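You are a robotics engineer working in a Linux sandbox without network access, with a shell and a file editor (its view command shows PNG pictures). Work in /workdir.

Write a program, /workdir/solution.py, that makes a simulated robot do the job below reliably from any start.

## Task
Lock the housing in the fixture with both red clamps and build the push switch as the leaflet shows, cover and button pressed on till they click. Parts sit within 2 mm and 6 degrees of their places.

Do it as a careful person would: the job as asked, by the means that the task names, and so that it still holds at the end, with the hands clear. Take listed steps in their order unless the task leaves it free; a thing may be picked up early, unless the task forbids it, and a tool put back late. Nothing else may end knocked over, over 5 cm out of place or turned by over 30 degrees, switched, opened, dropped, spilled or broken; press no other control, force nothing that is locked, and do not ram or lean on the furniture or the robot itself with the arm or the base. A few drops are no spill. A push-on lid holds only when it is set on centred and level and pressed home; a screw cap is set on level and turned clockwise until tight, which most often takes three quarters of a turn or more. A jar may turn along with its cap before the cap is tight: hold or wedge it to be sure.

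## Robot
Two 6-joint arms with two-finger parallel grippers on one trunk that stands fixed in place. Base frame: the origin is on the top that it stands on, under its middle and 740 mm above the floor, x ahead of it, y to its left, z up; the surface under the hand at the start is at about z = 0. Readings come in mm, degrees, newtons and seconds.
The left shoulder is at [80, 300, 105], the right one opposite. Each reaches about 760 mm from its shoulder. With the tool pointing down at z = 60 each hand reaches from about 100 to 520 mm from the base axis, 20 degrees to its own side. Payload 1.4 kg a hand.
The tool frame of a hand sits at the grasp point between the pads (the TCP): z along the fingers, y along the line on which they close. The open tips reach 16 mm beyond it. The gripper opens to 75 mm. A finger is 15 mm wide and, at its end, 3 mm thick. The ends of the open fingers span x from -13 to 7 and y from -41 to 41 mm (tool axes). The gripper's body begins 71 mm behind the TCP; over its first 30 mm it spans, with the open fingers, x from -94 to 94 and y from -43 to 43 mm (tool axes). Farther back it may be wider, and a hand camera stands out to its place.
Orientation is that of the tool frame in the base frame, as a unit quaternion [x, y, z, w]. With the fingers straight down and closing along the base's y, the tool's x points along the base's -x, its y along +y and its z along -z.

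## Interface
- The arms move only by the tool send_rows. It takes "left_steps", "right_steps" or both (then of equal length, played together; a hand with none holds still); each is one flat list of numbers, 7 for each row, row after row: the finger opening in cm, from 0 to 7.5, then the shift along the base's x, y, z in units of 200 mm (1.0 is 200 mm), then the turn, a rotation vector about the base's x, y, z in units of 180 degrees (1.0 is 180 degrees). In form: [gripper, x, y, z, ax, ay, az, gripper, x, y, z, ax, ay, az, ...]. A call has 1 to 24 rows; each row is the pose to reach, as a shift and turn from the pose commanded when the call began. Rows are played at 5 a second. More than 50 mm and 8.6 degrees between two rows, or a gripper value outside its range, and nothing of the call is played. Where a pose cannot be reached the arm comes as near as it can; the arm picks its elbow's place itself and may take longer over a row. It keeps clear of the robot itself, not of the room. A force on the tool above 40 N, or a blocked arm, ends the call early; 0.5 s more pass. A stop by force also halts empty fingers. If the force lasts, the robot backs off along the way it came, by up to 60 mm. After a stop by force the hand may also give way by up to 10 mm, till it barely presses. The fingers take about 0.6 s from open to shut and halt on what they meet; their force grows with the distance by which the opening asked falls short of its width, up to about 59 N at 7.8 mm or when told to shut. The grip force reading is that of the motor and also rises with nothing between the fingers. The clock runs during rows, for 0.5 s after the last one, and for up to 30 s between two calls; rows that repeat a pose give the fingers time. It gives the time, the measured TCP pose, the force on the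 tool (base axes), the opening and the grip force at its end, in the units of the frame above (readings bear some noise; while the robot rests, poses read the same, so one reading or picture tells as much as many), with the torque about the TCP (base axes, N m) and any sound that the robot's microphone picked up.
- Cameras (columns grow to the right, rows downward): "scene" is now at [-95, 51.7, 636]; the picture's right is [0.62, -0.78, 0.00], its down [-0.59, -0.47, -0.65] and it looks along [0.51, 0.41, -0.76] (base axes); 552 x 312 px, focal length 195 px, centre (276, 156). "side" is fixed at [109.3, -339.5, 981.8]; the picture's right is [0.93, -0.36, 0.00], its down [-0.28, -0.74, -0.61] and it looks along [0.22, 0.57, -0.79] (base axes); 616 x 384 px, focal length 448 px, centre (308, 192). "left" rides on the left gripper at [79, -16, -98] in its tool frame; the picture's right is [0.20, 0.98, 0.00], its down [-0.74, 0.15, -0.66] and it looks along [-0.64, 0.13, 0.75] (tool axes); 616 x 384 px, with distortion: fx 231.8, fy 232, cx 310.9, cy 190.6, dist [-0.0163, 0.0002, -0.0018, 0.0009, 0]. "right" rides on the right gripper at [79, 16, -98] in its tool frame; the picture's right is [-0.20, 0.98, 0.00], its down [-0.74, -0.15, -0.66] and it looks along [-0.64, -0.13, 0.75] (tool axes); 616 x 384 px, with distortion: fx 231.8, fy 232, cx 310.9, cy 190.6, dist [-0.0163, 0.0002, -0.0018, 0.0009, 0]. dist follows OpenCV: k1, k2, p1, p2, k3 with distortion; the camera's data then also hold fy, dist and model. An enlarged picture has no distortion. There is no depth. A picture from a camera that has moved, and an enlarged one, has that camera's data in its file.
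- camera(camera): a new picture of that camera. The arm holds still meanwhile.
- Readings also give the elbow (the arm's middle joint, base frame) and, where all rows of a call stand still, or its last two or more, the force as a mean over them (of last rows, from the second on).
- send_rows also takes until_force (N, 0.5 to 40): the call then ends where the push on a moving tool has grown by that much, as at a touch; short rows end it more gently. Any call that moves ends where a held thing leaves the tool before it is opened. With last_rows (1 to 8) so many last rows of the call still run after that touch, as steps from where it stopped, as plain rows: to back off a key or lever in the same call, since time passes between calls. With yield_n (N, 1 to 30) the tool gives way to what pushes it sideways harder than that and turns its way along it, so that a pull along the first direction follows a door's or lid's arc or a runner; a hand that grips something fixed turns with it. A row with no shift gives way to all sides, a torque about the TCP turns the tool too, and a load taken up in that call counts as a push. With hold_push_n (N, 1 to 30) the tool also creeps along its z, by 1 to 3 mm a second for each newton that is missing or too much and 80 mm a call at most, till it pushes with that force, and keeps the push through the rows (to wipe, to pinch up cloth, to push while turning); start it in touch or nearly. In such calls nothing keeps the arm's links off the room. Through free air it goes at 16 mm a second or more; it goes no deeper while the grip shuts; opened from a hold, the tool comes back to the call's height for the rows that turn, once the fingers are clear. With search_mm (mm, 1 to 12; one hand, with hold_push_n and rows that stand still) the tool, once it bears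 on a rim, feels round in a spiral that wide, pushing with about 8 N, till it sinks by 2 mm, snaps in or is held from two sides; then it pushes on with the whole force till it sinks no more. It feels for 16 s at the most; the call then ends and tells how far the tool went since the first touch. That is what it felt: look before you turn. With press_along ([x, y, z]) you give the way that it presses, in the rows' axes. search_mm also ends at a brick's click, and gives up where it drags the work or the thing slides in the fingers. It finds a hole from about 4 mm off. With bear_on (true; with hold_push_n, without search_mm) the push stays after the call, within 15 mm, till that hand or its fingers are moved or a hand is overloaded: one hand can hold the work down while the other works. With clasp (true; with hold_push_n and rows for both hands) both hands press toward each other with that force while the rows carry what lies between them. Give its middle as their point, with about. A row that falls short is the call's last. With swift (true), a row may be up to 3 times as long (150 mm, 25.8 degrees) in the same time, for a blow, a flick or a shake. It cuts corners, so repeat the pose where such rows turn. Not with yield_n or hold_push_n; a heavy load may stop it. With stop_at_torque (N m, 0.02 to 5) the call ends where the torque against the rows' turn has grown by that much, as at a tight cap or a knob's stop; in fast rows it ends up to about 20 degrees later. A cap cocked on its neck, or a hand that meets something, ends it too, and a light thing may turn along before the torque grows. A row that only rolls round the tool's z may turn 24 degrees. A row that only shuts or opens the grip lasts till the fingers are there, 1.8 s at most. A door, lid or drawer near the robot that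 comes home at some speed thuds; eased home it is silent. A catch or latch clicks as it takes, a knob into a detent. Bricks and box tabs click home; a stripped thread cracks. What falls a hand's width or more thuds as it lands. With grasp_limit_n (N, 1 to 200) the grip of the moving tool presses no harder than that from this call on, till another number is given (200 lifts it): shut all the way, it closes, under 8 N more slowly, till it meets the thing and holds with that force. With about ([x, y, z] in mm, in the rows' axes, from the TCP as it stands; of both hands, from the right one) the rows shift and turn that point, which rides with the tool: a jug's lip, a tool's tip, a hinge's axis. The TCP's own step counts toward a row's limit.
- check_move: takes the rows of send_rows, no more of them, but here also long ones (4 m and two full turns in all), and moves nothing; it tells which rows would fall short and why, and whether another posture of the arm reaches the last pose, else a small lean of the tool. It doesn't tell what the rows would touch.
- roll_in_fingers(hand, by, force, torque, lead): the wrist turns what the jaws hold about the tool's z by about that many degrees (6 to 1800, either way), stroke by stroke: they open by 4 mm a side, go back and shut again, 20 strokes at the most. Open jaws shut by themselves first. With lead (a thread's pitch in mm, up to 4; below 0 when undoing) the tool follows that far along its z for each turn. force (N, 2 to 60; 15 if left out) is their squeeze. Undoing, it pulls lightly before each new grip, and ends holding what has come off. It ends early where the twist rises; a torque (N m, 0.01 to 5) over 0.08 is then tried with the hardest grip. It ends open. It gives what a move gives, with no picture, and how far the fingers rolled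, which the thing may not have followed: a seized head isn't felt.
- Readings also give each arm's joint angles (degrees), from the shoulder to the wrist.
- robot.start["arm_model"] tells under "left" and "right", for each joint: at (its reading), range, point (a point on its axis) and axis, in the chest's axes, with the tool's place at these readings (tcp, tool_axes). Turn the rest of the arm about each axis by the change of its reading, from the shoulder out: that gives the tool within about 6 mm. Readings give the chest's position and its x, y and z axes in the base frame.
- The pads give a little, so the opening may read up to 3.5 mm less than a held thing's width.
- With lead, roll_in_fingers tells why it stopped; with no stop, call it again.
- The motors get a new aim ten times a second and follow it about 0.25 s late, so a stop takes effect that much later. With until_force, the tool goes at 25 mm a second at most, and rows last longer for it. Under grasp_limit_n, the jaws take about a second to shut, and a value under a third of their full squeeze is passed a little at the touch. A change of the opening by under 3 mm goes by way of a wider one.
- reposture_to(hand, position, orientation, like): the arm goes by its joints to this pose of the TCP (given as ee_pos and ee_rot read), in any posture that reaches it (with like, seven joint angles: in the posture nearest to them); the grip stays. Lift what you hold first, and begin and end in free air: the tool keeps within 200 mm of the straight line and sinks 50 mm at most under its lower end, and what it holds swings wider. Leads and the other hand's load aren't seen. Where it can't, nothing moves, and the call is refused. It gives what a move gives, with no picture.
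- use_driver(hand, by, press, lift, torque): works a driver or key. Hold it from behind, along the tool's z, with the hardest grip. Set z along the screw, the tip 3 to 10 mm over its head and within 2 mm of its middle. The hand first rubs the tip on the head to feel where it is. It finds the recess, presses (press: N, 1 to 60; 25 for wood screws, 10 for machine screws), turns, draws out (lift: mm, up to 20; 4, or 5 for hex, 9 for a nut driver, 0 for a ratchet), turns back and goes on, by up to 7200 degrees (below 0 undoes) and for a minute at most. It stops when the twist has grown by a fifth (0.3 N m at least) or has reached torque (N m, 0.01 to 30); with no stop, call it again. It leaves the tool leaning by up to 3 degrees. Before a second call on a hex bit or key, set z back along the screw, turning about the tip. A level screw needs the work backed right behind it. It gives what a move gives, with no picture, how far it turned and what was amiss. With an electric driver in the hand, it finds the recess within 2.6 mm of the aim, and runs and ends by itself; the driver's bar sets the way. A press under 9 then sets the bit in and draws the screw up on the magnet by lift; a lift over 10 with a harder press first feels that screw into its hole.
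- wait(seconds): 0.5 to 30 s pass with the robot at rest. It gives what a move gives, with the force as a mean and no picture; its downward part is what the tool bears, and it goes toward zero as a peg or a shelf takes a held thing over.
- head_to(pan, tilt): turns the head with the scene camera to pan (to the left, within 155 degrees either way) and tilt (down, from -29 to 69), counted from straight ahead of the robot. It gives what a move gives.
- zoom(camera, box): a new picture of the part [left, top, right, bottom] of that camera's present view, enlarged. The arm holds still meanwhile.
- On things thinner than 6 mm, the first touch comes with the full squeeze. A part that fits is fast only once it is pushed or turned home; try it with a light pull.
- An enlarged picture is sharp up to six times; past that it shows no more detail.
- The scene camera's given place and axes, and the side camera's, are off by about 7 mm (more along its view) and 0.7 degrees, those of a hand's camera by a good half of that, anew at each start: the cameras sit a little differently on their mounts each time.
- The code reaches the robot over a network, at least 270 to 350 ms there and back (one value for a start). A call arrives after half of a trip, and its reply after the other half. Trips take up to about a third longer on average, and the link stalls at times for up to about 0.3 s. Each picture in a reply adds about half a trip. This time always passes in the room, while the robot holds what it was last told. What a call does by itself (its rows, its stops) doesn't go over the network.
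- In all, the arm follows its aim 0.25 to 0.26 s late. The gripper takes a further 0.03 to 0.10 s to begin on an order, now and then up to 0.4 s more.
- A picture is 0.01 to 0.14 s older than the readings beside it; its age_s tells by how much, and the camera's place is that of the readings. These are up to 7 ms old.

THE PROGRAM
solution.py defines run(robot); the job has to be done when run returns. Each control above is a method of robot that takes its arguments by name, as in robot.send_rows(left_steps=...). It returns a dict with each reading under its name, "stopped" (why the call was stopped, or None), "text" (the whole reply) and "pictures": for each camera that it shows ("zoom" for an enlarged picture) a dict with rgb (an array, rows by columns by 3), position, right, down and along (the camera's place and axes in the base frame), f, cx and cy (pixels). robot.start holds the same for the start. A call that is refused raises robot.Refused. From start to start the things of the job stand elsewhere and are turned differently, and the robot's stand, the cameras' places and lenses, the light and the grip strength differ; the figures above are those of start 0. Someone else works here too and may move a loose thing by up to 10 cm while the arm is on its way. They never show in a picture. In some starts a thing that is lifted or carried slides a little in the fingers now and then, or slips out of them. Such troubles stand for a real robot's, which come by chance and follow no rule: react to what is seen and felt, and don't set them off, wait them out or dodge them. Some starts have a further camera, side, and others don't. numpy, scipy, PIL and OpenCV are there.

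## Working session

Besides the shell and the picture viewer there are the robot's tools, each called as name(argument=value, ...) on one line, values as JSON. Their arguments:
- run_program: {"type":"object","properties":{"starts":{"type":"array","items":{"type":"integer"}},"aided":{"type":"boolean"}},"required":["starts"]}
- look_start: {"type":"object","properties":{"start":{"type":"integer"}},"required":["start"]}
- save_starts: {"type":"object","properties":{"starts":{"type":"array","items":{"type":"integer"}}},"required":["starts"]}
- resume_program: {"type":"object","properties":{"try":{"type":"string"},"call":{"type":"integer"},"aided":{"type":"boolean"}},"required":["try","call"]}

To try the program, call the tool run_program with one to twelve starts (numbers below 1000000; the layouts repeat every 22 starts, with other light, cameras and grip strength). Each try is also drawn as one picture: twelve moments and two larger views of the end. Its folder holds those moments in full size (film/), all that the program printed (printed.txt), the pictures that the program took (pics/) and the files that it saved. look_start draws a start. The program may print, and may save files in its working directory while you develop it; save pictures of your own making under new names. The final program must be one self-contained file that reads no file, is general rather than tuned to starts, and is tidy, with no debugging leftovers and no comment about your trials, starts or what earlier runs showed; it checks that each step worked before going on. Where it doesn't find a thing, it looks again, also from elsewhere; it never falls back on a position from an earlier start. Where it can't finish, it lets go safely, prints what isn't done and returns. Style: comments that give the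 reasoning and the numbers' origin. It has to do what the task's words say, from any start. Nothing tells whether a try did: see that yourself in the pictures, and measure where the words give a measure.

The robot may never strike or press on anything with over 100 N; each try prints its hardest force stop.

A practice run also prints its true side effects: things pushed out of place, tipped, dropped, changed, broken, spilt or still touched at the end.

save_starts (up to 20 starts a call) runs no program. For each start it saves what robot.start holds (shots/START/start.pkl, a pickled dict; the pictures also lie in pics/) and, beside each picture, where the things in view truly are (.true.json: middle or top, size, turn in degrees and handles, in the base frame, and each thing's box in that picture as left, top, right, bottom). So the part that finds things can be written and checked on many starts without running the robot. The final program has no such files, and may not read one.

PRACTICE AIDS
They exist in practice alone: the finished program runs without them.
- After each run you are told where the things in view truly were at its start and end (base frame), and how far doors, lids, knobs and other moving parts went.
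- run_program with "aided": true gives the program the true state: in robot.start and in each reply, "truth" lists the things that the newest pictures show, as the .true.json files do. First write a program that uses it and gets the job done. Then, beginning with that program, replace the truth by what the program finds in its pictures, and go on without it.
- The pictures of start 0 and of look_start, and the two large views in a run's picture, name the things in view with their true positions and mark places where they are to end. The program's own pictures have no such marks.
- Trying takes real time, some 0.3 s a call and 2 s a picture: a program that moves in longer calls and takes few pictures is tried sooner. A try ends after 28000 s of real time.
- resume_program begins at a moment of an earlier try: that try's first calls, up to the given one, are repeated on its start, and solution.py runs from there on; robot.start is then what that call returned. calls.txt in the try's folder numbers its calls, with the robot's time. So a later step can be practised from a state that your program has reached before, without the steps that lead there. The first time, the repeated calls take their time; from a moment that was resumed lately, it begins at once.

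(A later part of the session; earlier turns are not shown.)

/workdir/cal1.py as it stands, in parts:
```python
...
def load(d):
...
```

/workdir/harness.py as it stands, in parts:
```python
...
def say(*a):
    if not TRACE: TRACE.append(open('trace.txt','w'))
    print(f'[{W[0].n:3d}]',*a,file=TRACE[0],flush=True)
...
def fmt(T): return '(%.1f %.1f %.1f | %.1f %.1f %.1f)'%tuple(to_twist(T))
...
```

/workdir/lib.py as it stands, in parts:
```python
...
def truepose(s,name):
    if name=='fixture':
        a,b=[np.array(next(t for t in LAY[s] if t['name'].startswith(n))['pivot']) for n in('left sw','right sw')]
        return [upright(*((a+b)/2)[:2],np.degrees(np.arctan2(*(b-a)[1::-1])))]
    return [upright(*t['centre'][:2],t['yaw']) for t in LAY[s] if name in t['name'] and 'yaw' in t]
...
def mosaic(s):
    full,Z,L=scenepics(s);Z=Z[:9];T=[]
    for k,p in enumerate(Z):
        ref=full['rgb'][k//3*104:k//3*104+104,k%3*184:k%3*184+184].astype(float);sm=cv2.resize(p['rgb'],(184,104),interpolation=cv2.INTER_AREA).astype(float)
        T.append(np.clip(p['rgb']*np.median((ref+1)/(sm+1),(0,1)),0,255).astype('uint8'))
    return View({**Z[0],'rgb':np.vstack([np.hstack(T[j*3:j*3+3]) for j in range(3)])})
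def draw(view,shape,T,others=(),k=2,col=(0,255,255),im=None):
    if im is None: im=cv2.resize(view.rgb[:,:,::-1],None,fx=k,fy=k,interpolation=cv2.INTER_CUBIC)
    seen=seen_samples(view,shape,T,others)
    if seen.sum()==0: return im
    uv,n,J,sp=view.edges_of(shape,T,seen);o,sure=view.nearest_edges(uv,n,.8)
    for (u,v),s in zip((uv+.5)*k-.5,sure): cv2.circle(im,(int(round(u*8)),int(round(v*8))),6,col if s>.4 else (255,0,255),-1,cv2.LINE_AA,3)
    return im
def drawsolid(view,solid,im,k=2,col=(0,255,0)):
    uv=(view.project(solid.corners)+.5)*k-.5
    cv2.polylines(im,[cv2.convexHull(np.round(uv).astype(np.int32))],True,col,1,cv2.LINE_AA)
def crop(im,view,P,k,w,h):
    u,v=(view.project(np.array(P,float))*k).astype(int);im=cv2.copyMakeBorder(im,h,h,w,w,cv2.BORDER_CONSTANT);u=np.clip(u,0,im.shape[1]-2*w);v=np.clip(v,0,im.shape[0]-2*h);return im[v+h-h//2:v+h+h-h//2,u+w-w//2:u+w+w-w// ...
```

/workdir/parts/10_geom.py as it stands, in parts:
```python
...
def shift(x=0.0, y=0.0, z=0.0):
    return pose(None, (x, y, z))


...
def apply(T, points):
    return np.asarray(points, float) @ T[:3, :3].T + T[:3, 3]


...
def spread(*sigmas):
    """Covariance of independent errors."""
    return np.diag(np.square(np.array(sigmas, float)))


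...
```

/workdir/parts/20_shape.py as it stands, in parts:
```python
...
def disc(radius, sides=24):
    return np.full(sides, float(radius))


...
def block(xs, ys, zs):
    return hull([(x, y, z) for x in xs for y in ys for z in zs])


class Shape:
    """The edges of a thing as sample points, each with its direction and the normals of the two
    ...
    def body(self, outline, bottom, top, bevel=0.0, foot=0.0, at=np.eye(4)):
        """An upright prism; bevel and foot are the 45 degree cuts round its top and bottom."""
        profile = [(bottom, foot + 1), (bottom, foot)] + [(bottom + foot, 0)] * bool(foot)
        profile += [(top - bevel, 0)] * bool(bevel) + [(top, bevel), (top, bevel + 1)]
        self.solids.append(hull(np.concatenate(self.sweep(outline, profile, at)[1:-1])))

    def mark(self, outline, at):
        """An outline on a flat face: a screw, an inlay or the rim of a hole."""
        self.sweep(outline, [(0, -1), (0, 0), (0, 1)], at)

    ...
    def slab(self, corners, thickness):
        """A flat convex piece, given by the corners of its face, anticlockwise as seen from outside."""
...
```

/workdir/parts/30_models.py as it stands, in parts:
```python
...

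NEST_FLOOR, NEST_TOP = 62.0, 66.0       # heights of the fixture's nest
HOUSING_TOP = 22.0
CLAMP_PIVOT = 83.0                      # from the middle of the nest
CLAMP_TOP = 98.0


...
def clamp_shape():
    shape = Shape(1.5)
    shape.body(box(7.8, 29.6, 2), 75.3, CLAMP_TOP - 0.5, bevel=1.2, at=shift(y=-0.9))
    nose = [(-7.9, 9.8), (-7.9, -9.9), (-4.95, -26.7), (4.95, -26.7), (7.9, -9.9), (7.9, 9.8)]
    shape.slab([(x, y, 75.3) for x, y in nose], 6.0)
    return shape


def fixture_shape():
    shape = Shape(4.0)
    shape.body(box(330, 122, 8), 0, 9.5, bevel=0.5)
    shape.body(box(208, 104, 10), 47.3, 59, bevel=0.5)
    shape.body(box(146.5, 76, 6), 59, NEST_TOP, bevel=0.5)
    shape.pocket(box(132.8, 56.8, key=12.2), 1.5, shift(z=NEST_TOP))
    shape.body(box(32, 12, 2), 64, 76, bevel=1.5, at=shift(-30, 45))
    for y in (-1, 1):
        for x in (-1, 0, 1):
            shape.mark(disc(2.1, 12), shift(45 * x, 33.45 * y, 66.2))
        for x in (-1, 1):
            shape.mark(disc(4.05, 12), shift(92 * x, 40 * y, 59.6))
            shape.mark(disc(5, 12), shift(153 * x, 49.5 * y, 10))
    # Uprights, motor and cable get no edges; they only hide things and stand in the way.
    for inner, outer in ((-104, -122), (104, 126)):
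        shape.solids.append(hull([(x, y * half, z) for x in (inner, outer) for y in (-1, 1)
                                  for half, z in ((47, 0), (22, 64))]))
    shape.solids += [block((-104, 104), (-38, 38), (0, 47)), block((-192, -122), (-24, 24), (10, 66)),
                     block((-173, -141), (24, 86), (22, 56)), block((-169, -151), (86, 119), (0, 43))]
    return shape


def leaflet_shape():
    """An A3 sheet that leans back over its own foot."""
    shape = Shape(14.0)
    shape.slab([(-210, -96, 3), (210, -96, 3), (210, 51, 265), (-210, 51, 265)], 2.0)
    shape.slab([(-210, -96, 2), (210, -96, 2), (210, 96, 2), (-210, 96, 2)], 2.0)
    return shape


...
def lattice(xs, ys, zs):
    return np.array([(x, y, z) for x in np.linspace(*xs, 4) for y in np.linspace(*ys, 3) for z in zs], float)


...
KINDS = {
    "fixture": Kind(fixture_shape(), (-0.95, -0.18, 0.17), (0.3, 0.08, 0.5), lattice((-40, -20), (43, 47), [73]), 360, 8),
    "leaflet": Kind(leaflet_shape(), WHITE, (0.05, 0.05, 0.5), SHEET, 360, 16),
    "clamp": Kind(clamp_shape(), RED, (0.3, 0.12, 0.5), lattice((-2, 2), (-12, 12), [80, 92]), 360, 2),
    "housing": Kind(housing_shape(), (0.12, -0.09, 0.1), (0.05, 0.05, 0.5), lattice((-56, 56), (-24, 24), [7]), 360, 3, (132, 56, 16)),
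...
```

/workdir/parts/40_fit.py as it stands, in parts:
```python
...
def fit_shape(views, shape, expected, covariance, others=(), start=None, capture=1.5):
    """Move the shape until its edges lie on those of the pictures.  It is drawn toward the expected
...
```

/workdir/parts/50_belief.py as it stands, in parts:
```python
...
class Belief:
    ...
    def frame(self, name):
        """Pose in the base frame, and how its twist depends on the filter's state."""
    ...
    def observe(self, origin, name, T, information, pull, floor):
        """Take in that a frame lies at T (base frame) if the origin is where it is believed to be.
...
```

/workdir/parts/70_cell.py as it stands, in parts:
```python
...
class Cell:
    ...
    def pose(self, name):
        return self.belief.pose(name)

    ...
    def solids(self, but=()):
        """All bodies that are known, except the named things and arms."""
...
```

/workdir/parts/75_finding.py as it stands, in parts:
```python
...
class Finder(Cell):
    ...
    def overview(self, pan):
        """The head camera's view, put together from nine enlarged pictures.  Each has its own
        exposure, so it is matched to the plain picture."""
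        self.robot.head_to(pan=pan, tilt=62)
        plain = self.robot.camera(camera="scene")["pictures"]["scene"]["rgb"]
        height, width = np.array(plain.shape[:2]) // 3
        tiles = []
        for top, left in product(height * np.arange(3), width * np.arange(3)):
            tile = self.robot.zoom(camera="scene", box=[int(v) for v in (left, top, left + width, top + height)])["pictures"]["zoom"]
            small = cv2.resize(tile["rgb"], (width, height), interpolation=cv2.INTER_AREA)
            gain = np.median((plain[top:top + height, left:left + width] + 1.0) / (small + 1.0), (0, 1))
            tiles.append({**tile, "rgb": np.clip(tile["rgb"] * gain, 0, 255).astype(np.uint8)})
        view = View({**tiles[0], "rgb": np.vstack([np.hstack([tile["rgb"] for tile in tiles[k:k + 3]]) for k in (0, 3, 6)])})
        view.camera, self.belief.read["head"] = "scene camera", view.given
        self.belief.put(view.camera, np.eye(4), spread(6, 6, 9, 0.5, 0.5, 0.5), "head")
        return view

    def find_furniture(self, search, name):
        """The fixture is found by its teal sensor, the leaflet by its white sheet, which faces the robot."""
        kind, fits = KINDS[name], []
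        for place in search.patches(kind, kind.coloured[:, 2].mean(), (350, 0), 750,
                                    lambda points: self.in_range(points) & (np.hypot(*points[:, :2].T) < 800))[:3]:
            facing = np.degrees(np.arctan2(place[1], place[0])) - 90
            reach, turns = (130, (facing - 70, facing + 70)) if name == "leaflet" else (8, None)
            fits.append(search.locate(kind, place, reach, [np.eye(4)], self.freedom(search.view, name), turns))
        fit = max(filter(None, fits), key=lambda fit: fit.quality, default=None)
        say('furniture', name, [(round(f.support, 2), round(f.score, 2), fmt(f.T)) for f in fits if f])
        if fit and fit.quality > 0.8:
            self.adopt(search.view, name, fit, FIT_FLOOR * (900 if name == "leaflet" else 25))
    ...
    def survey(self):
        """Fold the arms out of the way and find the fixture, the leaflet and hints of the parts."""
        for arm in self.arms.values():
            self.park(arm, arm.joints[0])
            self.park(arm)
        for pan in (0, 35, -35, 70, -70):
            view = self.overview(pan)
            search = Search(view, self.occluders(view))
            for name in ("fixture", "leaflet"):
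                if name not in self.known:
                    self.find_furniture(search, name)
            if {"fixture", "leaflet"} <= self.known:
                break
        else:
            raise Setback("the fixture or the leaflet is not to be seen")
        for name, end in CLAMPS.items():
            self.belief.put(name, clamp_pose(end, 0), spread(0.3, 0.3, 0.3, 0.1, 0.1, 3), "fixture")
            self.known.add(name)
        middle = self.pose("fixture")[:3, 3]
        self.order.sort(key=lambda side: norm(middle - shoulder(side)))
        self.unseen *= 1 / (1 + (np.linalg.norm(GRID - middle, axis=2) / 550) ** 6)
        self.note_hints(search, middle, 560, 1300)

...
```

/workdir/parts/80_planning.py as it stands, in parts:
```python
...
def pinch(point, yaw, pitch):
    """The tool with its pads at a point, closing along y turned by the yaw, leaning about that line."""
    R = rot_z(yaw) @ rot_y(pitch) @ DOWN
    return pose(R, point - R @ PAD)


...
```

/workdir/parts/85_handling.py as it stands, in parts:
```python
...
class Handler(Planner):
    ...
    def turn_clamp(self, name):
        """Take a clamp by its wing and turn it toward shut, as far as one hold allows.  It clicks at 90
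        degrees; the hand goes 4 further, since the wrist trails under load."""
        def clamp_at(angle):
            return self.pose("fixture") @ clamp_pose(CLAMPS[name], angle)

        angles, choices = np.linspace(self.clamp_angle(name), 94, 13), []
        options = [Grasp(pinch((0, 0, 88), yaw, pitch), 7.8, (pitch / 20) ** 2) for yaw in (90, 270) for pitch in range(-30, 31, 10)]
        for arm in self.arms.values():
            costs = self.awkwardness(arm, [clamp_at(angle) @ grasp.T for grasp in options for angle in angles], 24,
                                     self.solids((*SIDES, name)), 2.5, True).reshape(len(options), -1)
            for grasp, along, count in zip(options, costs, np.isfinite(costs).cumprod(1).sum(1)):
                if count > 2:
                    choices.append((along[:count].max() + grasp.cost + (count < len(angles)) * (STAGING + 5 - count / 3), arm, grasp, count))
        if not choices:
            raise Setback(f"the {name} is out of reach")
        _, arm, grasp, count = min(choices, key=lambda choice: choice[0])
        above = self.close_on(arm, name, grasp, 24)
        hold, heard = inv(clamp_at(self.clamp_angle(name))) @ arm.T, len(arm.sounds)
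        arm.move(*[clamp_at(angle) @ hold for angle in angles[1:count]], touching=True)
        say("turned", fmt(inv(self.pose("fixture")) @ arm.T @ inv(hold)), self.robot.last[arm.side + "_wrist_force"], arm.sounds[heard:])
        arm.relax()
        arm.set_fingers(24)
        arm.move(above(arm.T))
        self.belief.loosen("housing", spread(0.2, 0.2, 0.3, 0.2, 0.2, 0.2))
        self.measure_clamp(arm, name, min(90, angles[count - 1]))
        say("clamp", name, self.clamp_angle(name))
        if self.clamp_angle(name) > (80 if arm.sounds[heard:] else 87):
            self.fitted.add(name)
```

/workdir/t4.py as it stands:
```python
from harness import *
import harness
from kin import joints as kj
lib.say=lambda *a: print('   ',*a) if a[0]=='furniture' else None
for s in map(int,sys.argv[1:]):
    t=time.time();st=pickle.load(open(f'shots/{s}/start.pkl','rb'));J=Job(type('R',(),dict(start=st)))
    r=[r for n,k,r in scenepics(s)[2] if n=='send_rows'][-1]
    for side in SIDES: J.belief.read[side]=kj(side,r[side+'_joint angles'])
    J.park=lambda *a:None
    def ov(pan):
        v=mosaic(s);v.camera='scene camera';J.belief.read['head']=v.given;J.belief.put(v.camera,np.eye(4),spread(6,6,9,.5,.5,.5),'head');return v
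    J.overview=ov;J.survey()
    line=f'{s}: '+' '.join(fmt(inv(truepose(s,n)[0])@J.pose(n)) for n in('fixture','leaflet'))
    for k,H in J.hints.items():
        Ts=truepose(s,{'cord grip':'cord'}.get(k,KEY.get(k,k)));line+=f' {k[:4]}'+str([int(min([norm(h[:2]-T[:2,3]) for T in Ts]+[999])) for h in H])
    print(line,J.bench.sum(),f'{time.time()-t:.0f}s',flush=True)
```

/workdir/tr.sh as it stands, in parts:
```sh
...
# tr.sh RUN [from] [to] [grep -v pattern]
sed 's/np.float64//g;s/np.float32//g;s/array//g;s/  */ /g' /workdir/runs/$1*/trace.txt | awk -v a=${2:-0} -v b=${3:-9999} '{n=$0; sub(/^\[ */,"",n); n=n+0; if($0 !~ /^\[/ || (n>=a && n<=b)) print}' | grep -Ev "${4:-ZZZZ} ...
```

View /workdir/v/a.png

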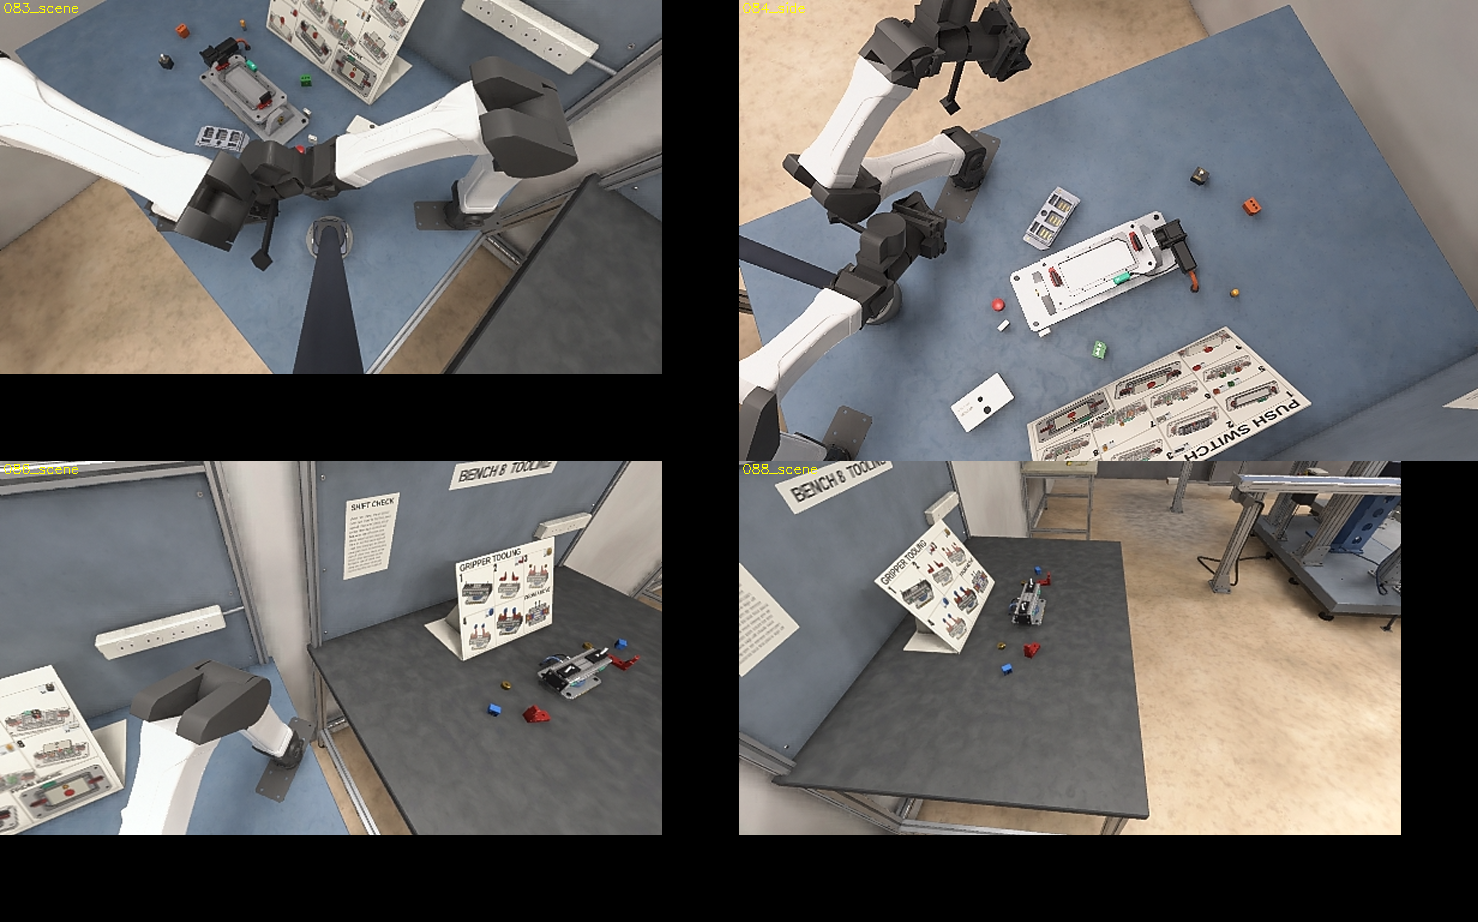

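```bash
cd /workdir && cat > t8.py <<'EOF'
from harness import *
cams=pickle.load(open('v/scenecams.pkl','rb'));print(type(cams),cams[13] if 13 in cams else cams[0])
ims=[]
for s in (13,9):
    v=mosaic(s);v.T=cams[s]
    im=cv2.resize(v.rgb[:,:,::-1],None,fx=3,fy=3,interpolation=cv2.INTER_CUBIC)
    for so in (STAND[0],STAND[1],STAND[5],STAND[6]): drawsolid(v,so,im,3)
    ims.append(np.hstack([crop(im,v,P,3,480,420) for P in((60,250,0),(0,0,0),(60,-250,0))]))
cv2.imwrite('v/a.png',np.vstack(ims))
EOF
rm -f v/a.png; python3 t8.py
```

```text
<class 'dict'> [[ -0.    -0.89   0.46 -90.7 ]
 [ -1.     0.01   0.    -5.26]
 [ -0.01  -0.46  -0.89 627.72]
 [  0.     0.     0.     1.  ]]
```

View /workdir/v/a.png

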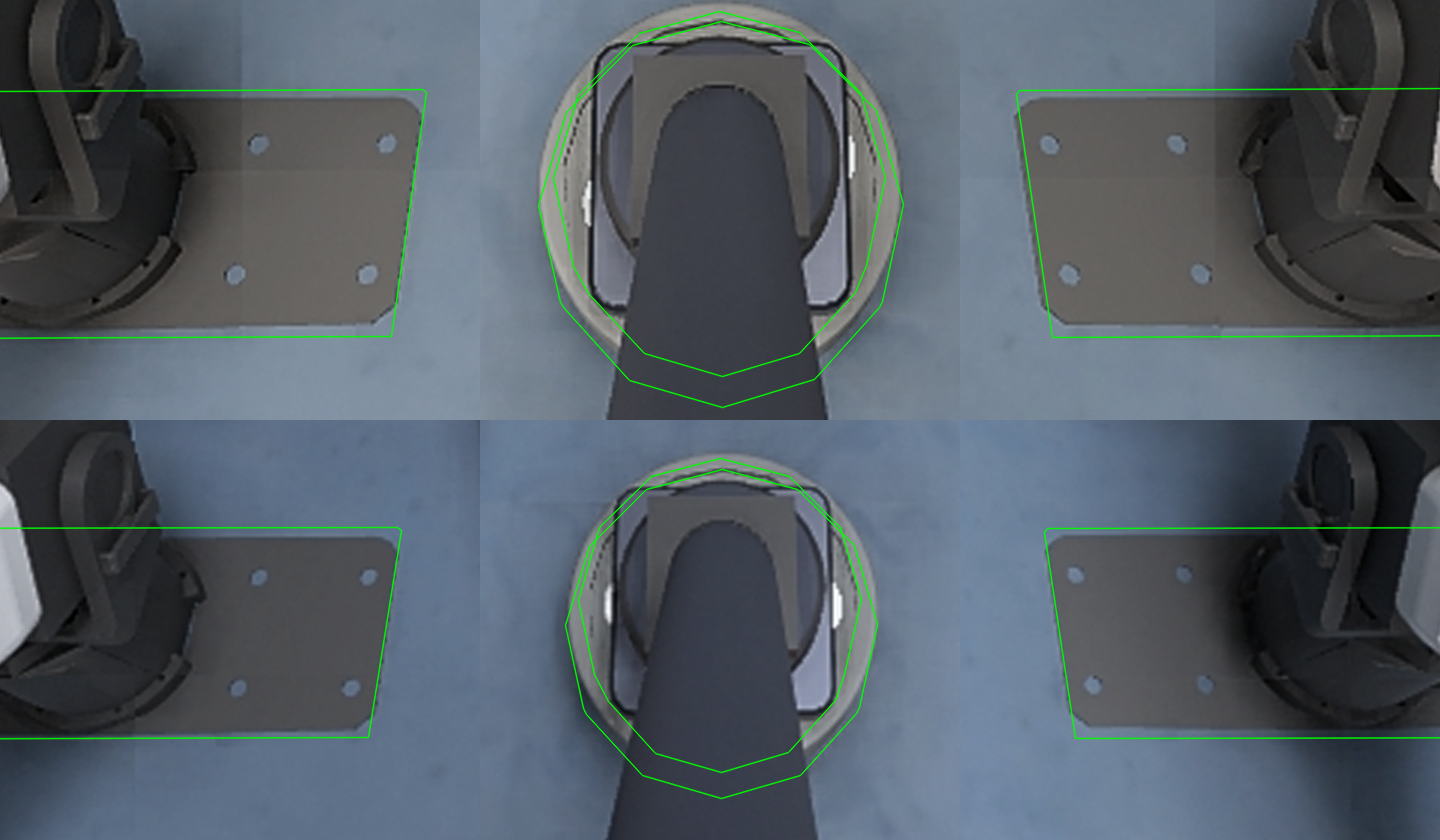

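```bash
cd /workdir && python3 - <<'EOF'
p='parts/30_models.py';s=open(p).read()
s=s.replace("NEST_FLOOR, NEST_TOP = 62.0, 66.0       # heights of the fixture's nest","NEST_FLOOR, NEST_TOP = 62.0, 68.7       # heights of the fixture's nest")
s=s.replace("CLAMP_TOP = 98.0\n","")
s=s.replace("shape.body(box(7.8, 29.6, 2), 75.3, CLAMP_TOP - 0.5, bevel=1.2, at=shift(y=-0.9))","shape.body(box(7.8, 29.6, 2), 78, 100.2, bevel=1.2, at=shift(y=-0.9))")
s=s.replace("shape.slab([(x, y, 75.3) for x, y in nose], 6.0)","shape.slab([(x, y, 78) for x, y in nose], 6.0)")
s=s.replace("shape.body(box(330, 122, 8), 0, 9.5, bevel=0.5)","shape.body(box(330, 122, 8), 0, 12.2, bevel=0.5)")
s=s.replace("shape.body(box(208, 104, 10), 47.3, 59, bevel=0.5)","shape.body(box(208, 104, 10), 50, 61.7, bevel=0.5)")
s=s.replace("shape.body(box(146.5, 76, 6), 59, NEST_TOP, bevel=0.5)","shape.body(box(146.5, 76, 6), 61.7, NEST_TOP, bevel=0.5)")
s=s.replace("shape.body(box(32, 12, 2), 64, 76, bevel=1.5, at=shift(-30, 45))","shape.body(box(32, 12, 2), 66.7, 78.7, bevel=1.5, at=shift(-30, 45))")
s=s.replace("33.45 * y, 66.2)","33.45 * y, 68.9)").replace("40 * y, 59.6)","40 * y, 62.3)").replace("49.5 * y, 10)","49.5 * y, 12.7)")
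s=s.replace("((47, 0), (22, 64))","((47, 0), (22, 67))").replace("block((-104, 104), (-38, 38), (0, 47)), block((-192, -122), (-24, 24), (10, 66))","block((-104, 104), (-38, 38), (0, 50)), block((-192, -122), (-24, 24), (12, 69))")
s=s.replace("block((-173, -141), (24, 86), (22, 56)), block((-169, -151), (86, 119), (0, 43))","block((-173, -141), (24, 86), (24, 59)), block((-169, -151), (86, 119), (0, 46))")
s=s.replace("lattice((-40, -20), (43, 47), [73])","lattice((-40, -20), (43, 47), [76])").replace("lattice((-2, 2), (-12, 12), [80, 92])","lattice((-2, 2), (-12, 12), [83, 95])")
s=s.replace('''def leaflet_shape():''','''def plates_shape():
    """The arms' base plates, in the base frame.  They are the landmarks for the head camera."""
    shape = Shape(2.5)
    for y in (-300, 300):
        shape.body(box(70, 200, 5), 0, 2, at=shift(60, y))
        for x, along in product((40, 80), (-90, -50, 50, 90)):
            shape.mark(disc(3.2, 12), shift(x, y + along, 1))
    return shape


def leaflet_shape():''')
s=s.replace("    return shape\n\ndef lattice","    return shape\n\n\ndef lattice")
open(p,'w').write(s)
p='parts/85_handling.py';s=open(p).read()
s=s.replace("pinch((0, 0, 88), yaw, pitch)","pinch((0, 0, 90.5), yaw, pitch)")
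open(p,'w').write(s)
p='parts/75_finding.py';s=open(p).read()
s=s.replace('''        self.belief.put(view.camera, np.eye(4), spread(6, 6, 9, 0.5, 0.5, 0.5), "head")
        return view
''','''        return view

    def calibrate_head(self, view):
        """Find how the head camera truly sits, from where it sees the arms' base plates."""
        self.belief.put(view.camera, np.eye(4), spread(6, 6, 9, 0.5, 0.5, 0.5), "head")
        doubt, others = self.belief.doubt(view.camera, None), STAND[:-2] + self.solids()[len(STAND):]
        fit = max((fit_shape([view], plates_shape(), np.eye(4), doubt, others, shift(x, y), 5) for x in (-10, 0, 10) for y in (-10, 0, 10)),
                  key=lambda fit: fit.merit)
        say("plates", round(fit.support, 2), fmt(fit.T))
        if fit.support > 0.5:
            self.belief.observe(view.camera, None, fit.T, fit.information, fit.pull, spread(1, 1, 1, 0.2, 0.2, 0.1))
        view.T = self.pose(view.camera)
''')
s=s.replace('''            view = self.overview(pan)
''','''            view = self.overview(pan)
            self.calibrate_head(view)
''')
open(p,'w').write(s)
EOF
sed -i "s/a\[0\]=='furniture'/a[0]=='plates'/; s/J.overview=ov;J.survey()/J.overview=ov;J.note_hints=lambda *a:None;J.survey()/" t4.py
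(python3 t4.py $(seq 0 10) > v/o1.txt 2>&1 & python3 t4.py $(seq 11 21) > v/o2.txt 2>&1; wait); cat v/o1.txt v/o2.txt | sed 's/np.float64//g;s/np.float32//g;s/hous.*//' | paste - - | cut -c1-260
```

```text
    plates 0.85 (6.4 -13.5 7.7 | -0.7 -0.3 -0.3)	0: (0.5 0.9 0.0 | 0.0 -0.0 -0.1) (0.1 1.0 0.0 | -0.0 -0.0 0.4) 
    plates 0.85 (-5.4 -1.0 4.1 | 0.0 0.1 -0.1)	1: (-0.1 1.0 0.0 | 0.0 -0.0 -0.3) (-6.0 3.4 -0.0 | -0.0 -0.0 -1.4) 
    plates 0.8 (-8.9 0.1 5.0 | 0.2 0.1 -1.1)	2: (0.1 1.4 -0.0 | 0.0 0.0 0.2) (0.9 7.8 0.0 | 0.0 0.0 -1.6) 
    plates 0.83 (4.4 0.2 2.9 | 0.2 -0.2 -1.0)	3: (0.4 0.4 0.0 | 0.0 -0.0 -0.1) (-3.5 8.5 -0.0 | -0.0 -0.0 -2.8) 
    plates 0.86 (-2.1 2.7 6.9 | 0.0 -0.0 0.3)	4: (0.1 -0.8 0.1 | -0.0 -0.0 -0.2) (3.7 21.7 -0.0 | 0.0 0.0 1.8) 
    plates 0.84 (3.8 -9.0 -2.7 | -0.3 -0.1 -0.2)	5: (-0.5 1.3 0.0 | 0.0 -0.0 -0.3) (-9.6 20.1 -0.0 | -0.0 -0.0 -0.4) 
    plates 0.82 (-8.5 -7.1 24.3 | -0.2 -0.2 -0.6)	6: (0.7 -0.7 0.1 | -0.0 -0.0 -0.2) (3.8 12.2 -0.0 | -0.0 0.0 3.5) 
    plates 0.85 (8.3 -2.5 -1.8 | -0.3 -0.2 0.6)	7: (-0.5 1.1 -0.0 | 0.0 -0.0 -0.3) (-7.3 7.3 -0.0 | -0.0 -0.0 -1.5) 
    plates 0.84 (4.9 -2.6 3.3 | 0.1 -0.2 -0.2)	8: (0.4 -0.4 0.1 | -0.0 -0.0 -0.2) (-8.1 16.6 -0.0 | -0.0 -0.0 -1.2) 
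    plates 0.86 (7.6 6.5 -3.6 | 0.2 -0.1 0.3)	9: (0.3 -1.0 0.0 | -0.0 -0.0 -0.1) (-0.1 1.8 -0.0 | -0.0 0.0 0.7) 
    plates 0.8 (-9.3 -7.4 5.7 | -0.2 0.1 -1.1)	10: (0.1 1.0 0.0 | 0.0 0.0 -0.0) (-5.8 7.5 -0.0 | -0.0 -0.0 -2.1) 
    plates 0.85 (9.5 -0.1 -5.2 | -0.1 -0.4 0.1)	11: (0.3 0.2 0.0 | 0.0 -0.0 -0.1) (-7.9 7.0 -0.0 | -0.0 -0.0 -2.0) 
    plates 0.84 (16.9 0.4 -2.6 | -0.0 -0.7 0.4)	12: (0.5 0.2 0.0 | 0.0 -0.0 -0.2) (-6.2 9.2 -0.0 | -0.0 -0.0 -2.3) 
    plates 0.84 (9.7 2.5 -13.4 | -0.0 -0.3 0.3)	13: (0.4 0.3 0.0 | 0.0 0.0 -0.1) (-3.4 8.2 -0.0 | 0.0 -0.0 -2.5) 
    plates 0.87 (10.3 0.4 -8.8 | 0.1 -0.2 -0.4)	14: (0.3 0.3 0.0 | 0.0 -0.0 0.0) (-1.6 4.6 -0.0 | -0.0 -0.0 -1.9) 
    plates 0.8 (-6.5 -9.8 2.4 | -0.4 -0.0 -0.7)	15: (0.1 0.7 0.0 | 0.0 -0.0 -0.1) (-6.6 11.8 -0.0 | -0.0 -0.0 -3.1) 
    plates 0.86 (-5.5 1.5 -2.0 | 0.1 0.2 -0.2)	16: (-0.1 0.9 0.0 | 0.0 -0.0 -0.3) (3.6 13.9 -0.0 | -0.0 0.0 3.5) 
    plates 0.81 (-7.4 1.2 2.9 | 0.2 0.2 -0.7)	17: (0.3 0.5 0.0 | 0.0 -0.0 -0.1) (-4.3 5.8 -0.0 | -0.0 -0.0 -1.6) 
    plates 0.83 (-2.1 0.3 -1.3 | 0.1 -0.0 0.0)	18: (0.2 0.5 0.1 | 0.0 0.0 -0.1) (5.0 7.6 -0.0 | 0.0 0.0 2.5) 
    plates 0.82 (-6.3 1.0 8.3 | 0.1 0.1 0.0)	19: (6.2 0.2 -0.0 | 0.0 -0.0 0.1) (-6.9 10.3 -0.0 | -0.0 -0.0 -3.2) 
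    plates 0.86 (3.9 -3.3 -1.8 | -0.3 -0.3 0.5)	20: (0.9 -0.7 0.0 | 0.0 -0.0 -0.1) (-7.1 2.9 -0.0 | -0.0 -0.0 -0.7) 
    plates 0.79 (0.5 -1.8 0.4 | -0.1 -0.0 0.8)	21: (0.1 0.3 0.0 | -0.0 0.0 0.0) (4.1 9.6 -0.0 | -0.0 0.0 3.1) 
```

```bash
cd /workdir && cat > t8.py <<'EOF'
from harness import *
lib.say=lambda *a:None
ims=[]
for s in (4,5,13,21):
    st=pickle.load(open(f'shots/{s}/start.pkl','rb'));J=Job(type('R',(),dict(start=st)))
    for side in SIDES: J.belief.read[side]=np.array([0,-44,38,-27,0,0.])
    v=mosaic(s);v.camera='scene camera';J.belief.read['head']=v.given;J.calibrate_head(v)
    T=truepose(s,'leaflet')[0];im=draw(v,KINDS['leaflet'].shape,T,k=1)
    ims.append(crop(im,v,apply(T,(0,-20,100)),1,700,480))
cv2.imwrite('v/a.png',np.vstack([np.hstack(ims[:2]),np.hstack(ims[2:])]))
EOF
rm -f v/a.png; python3 t8.py
```

```text
(no output)
```

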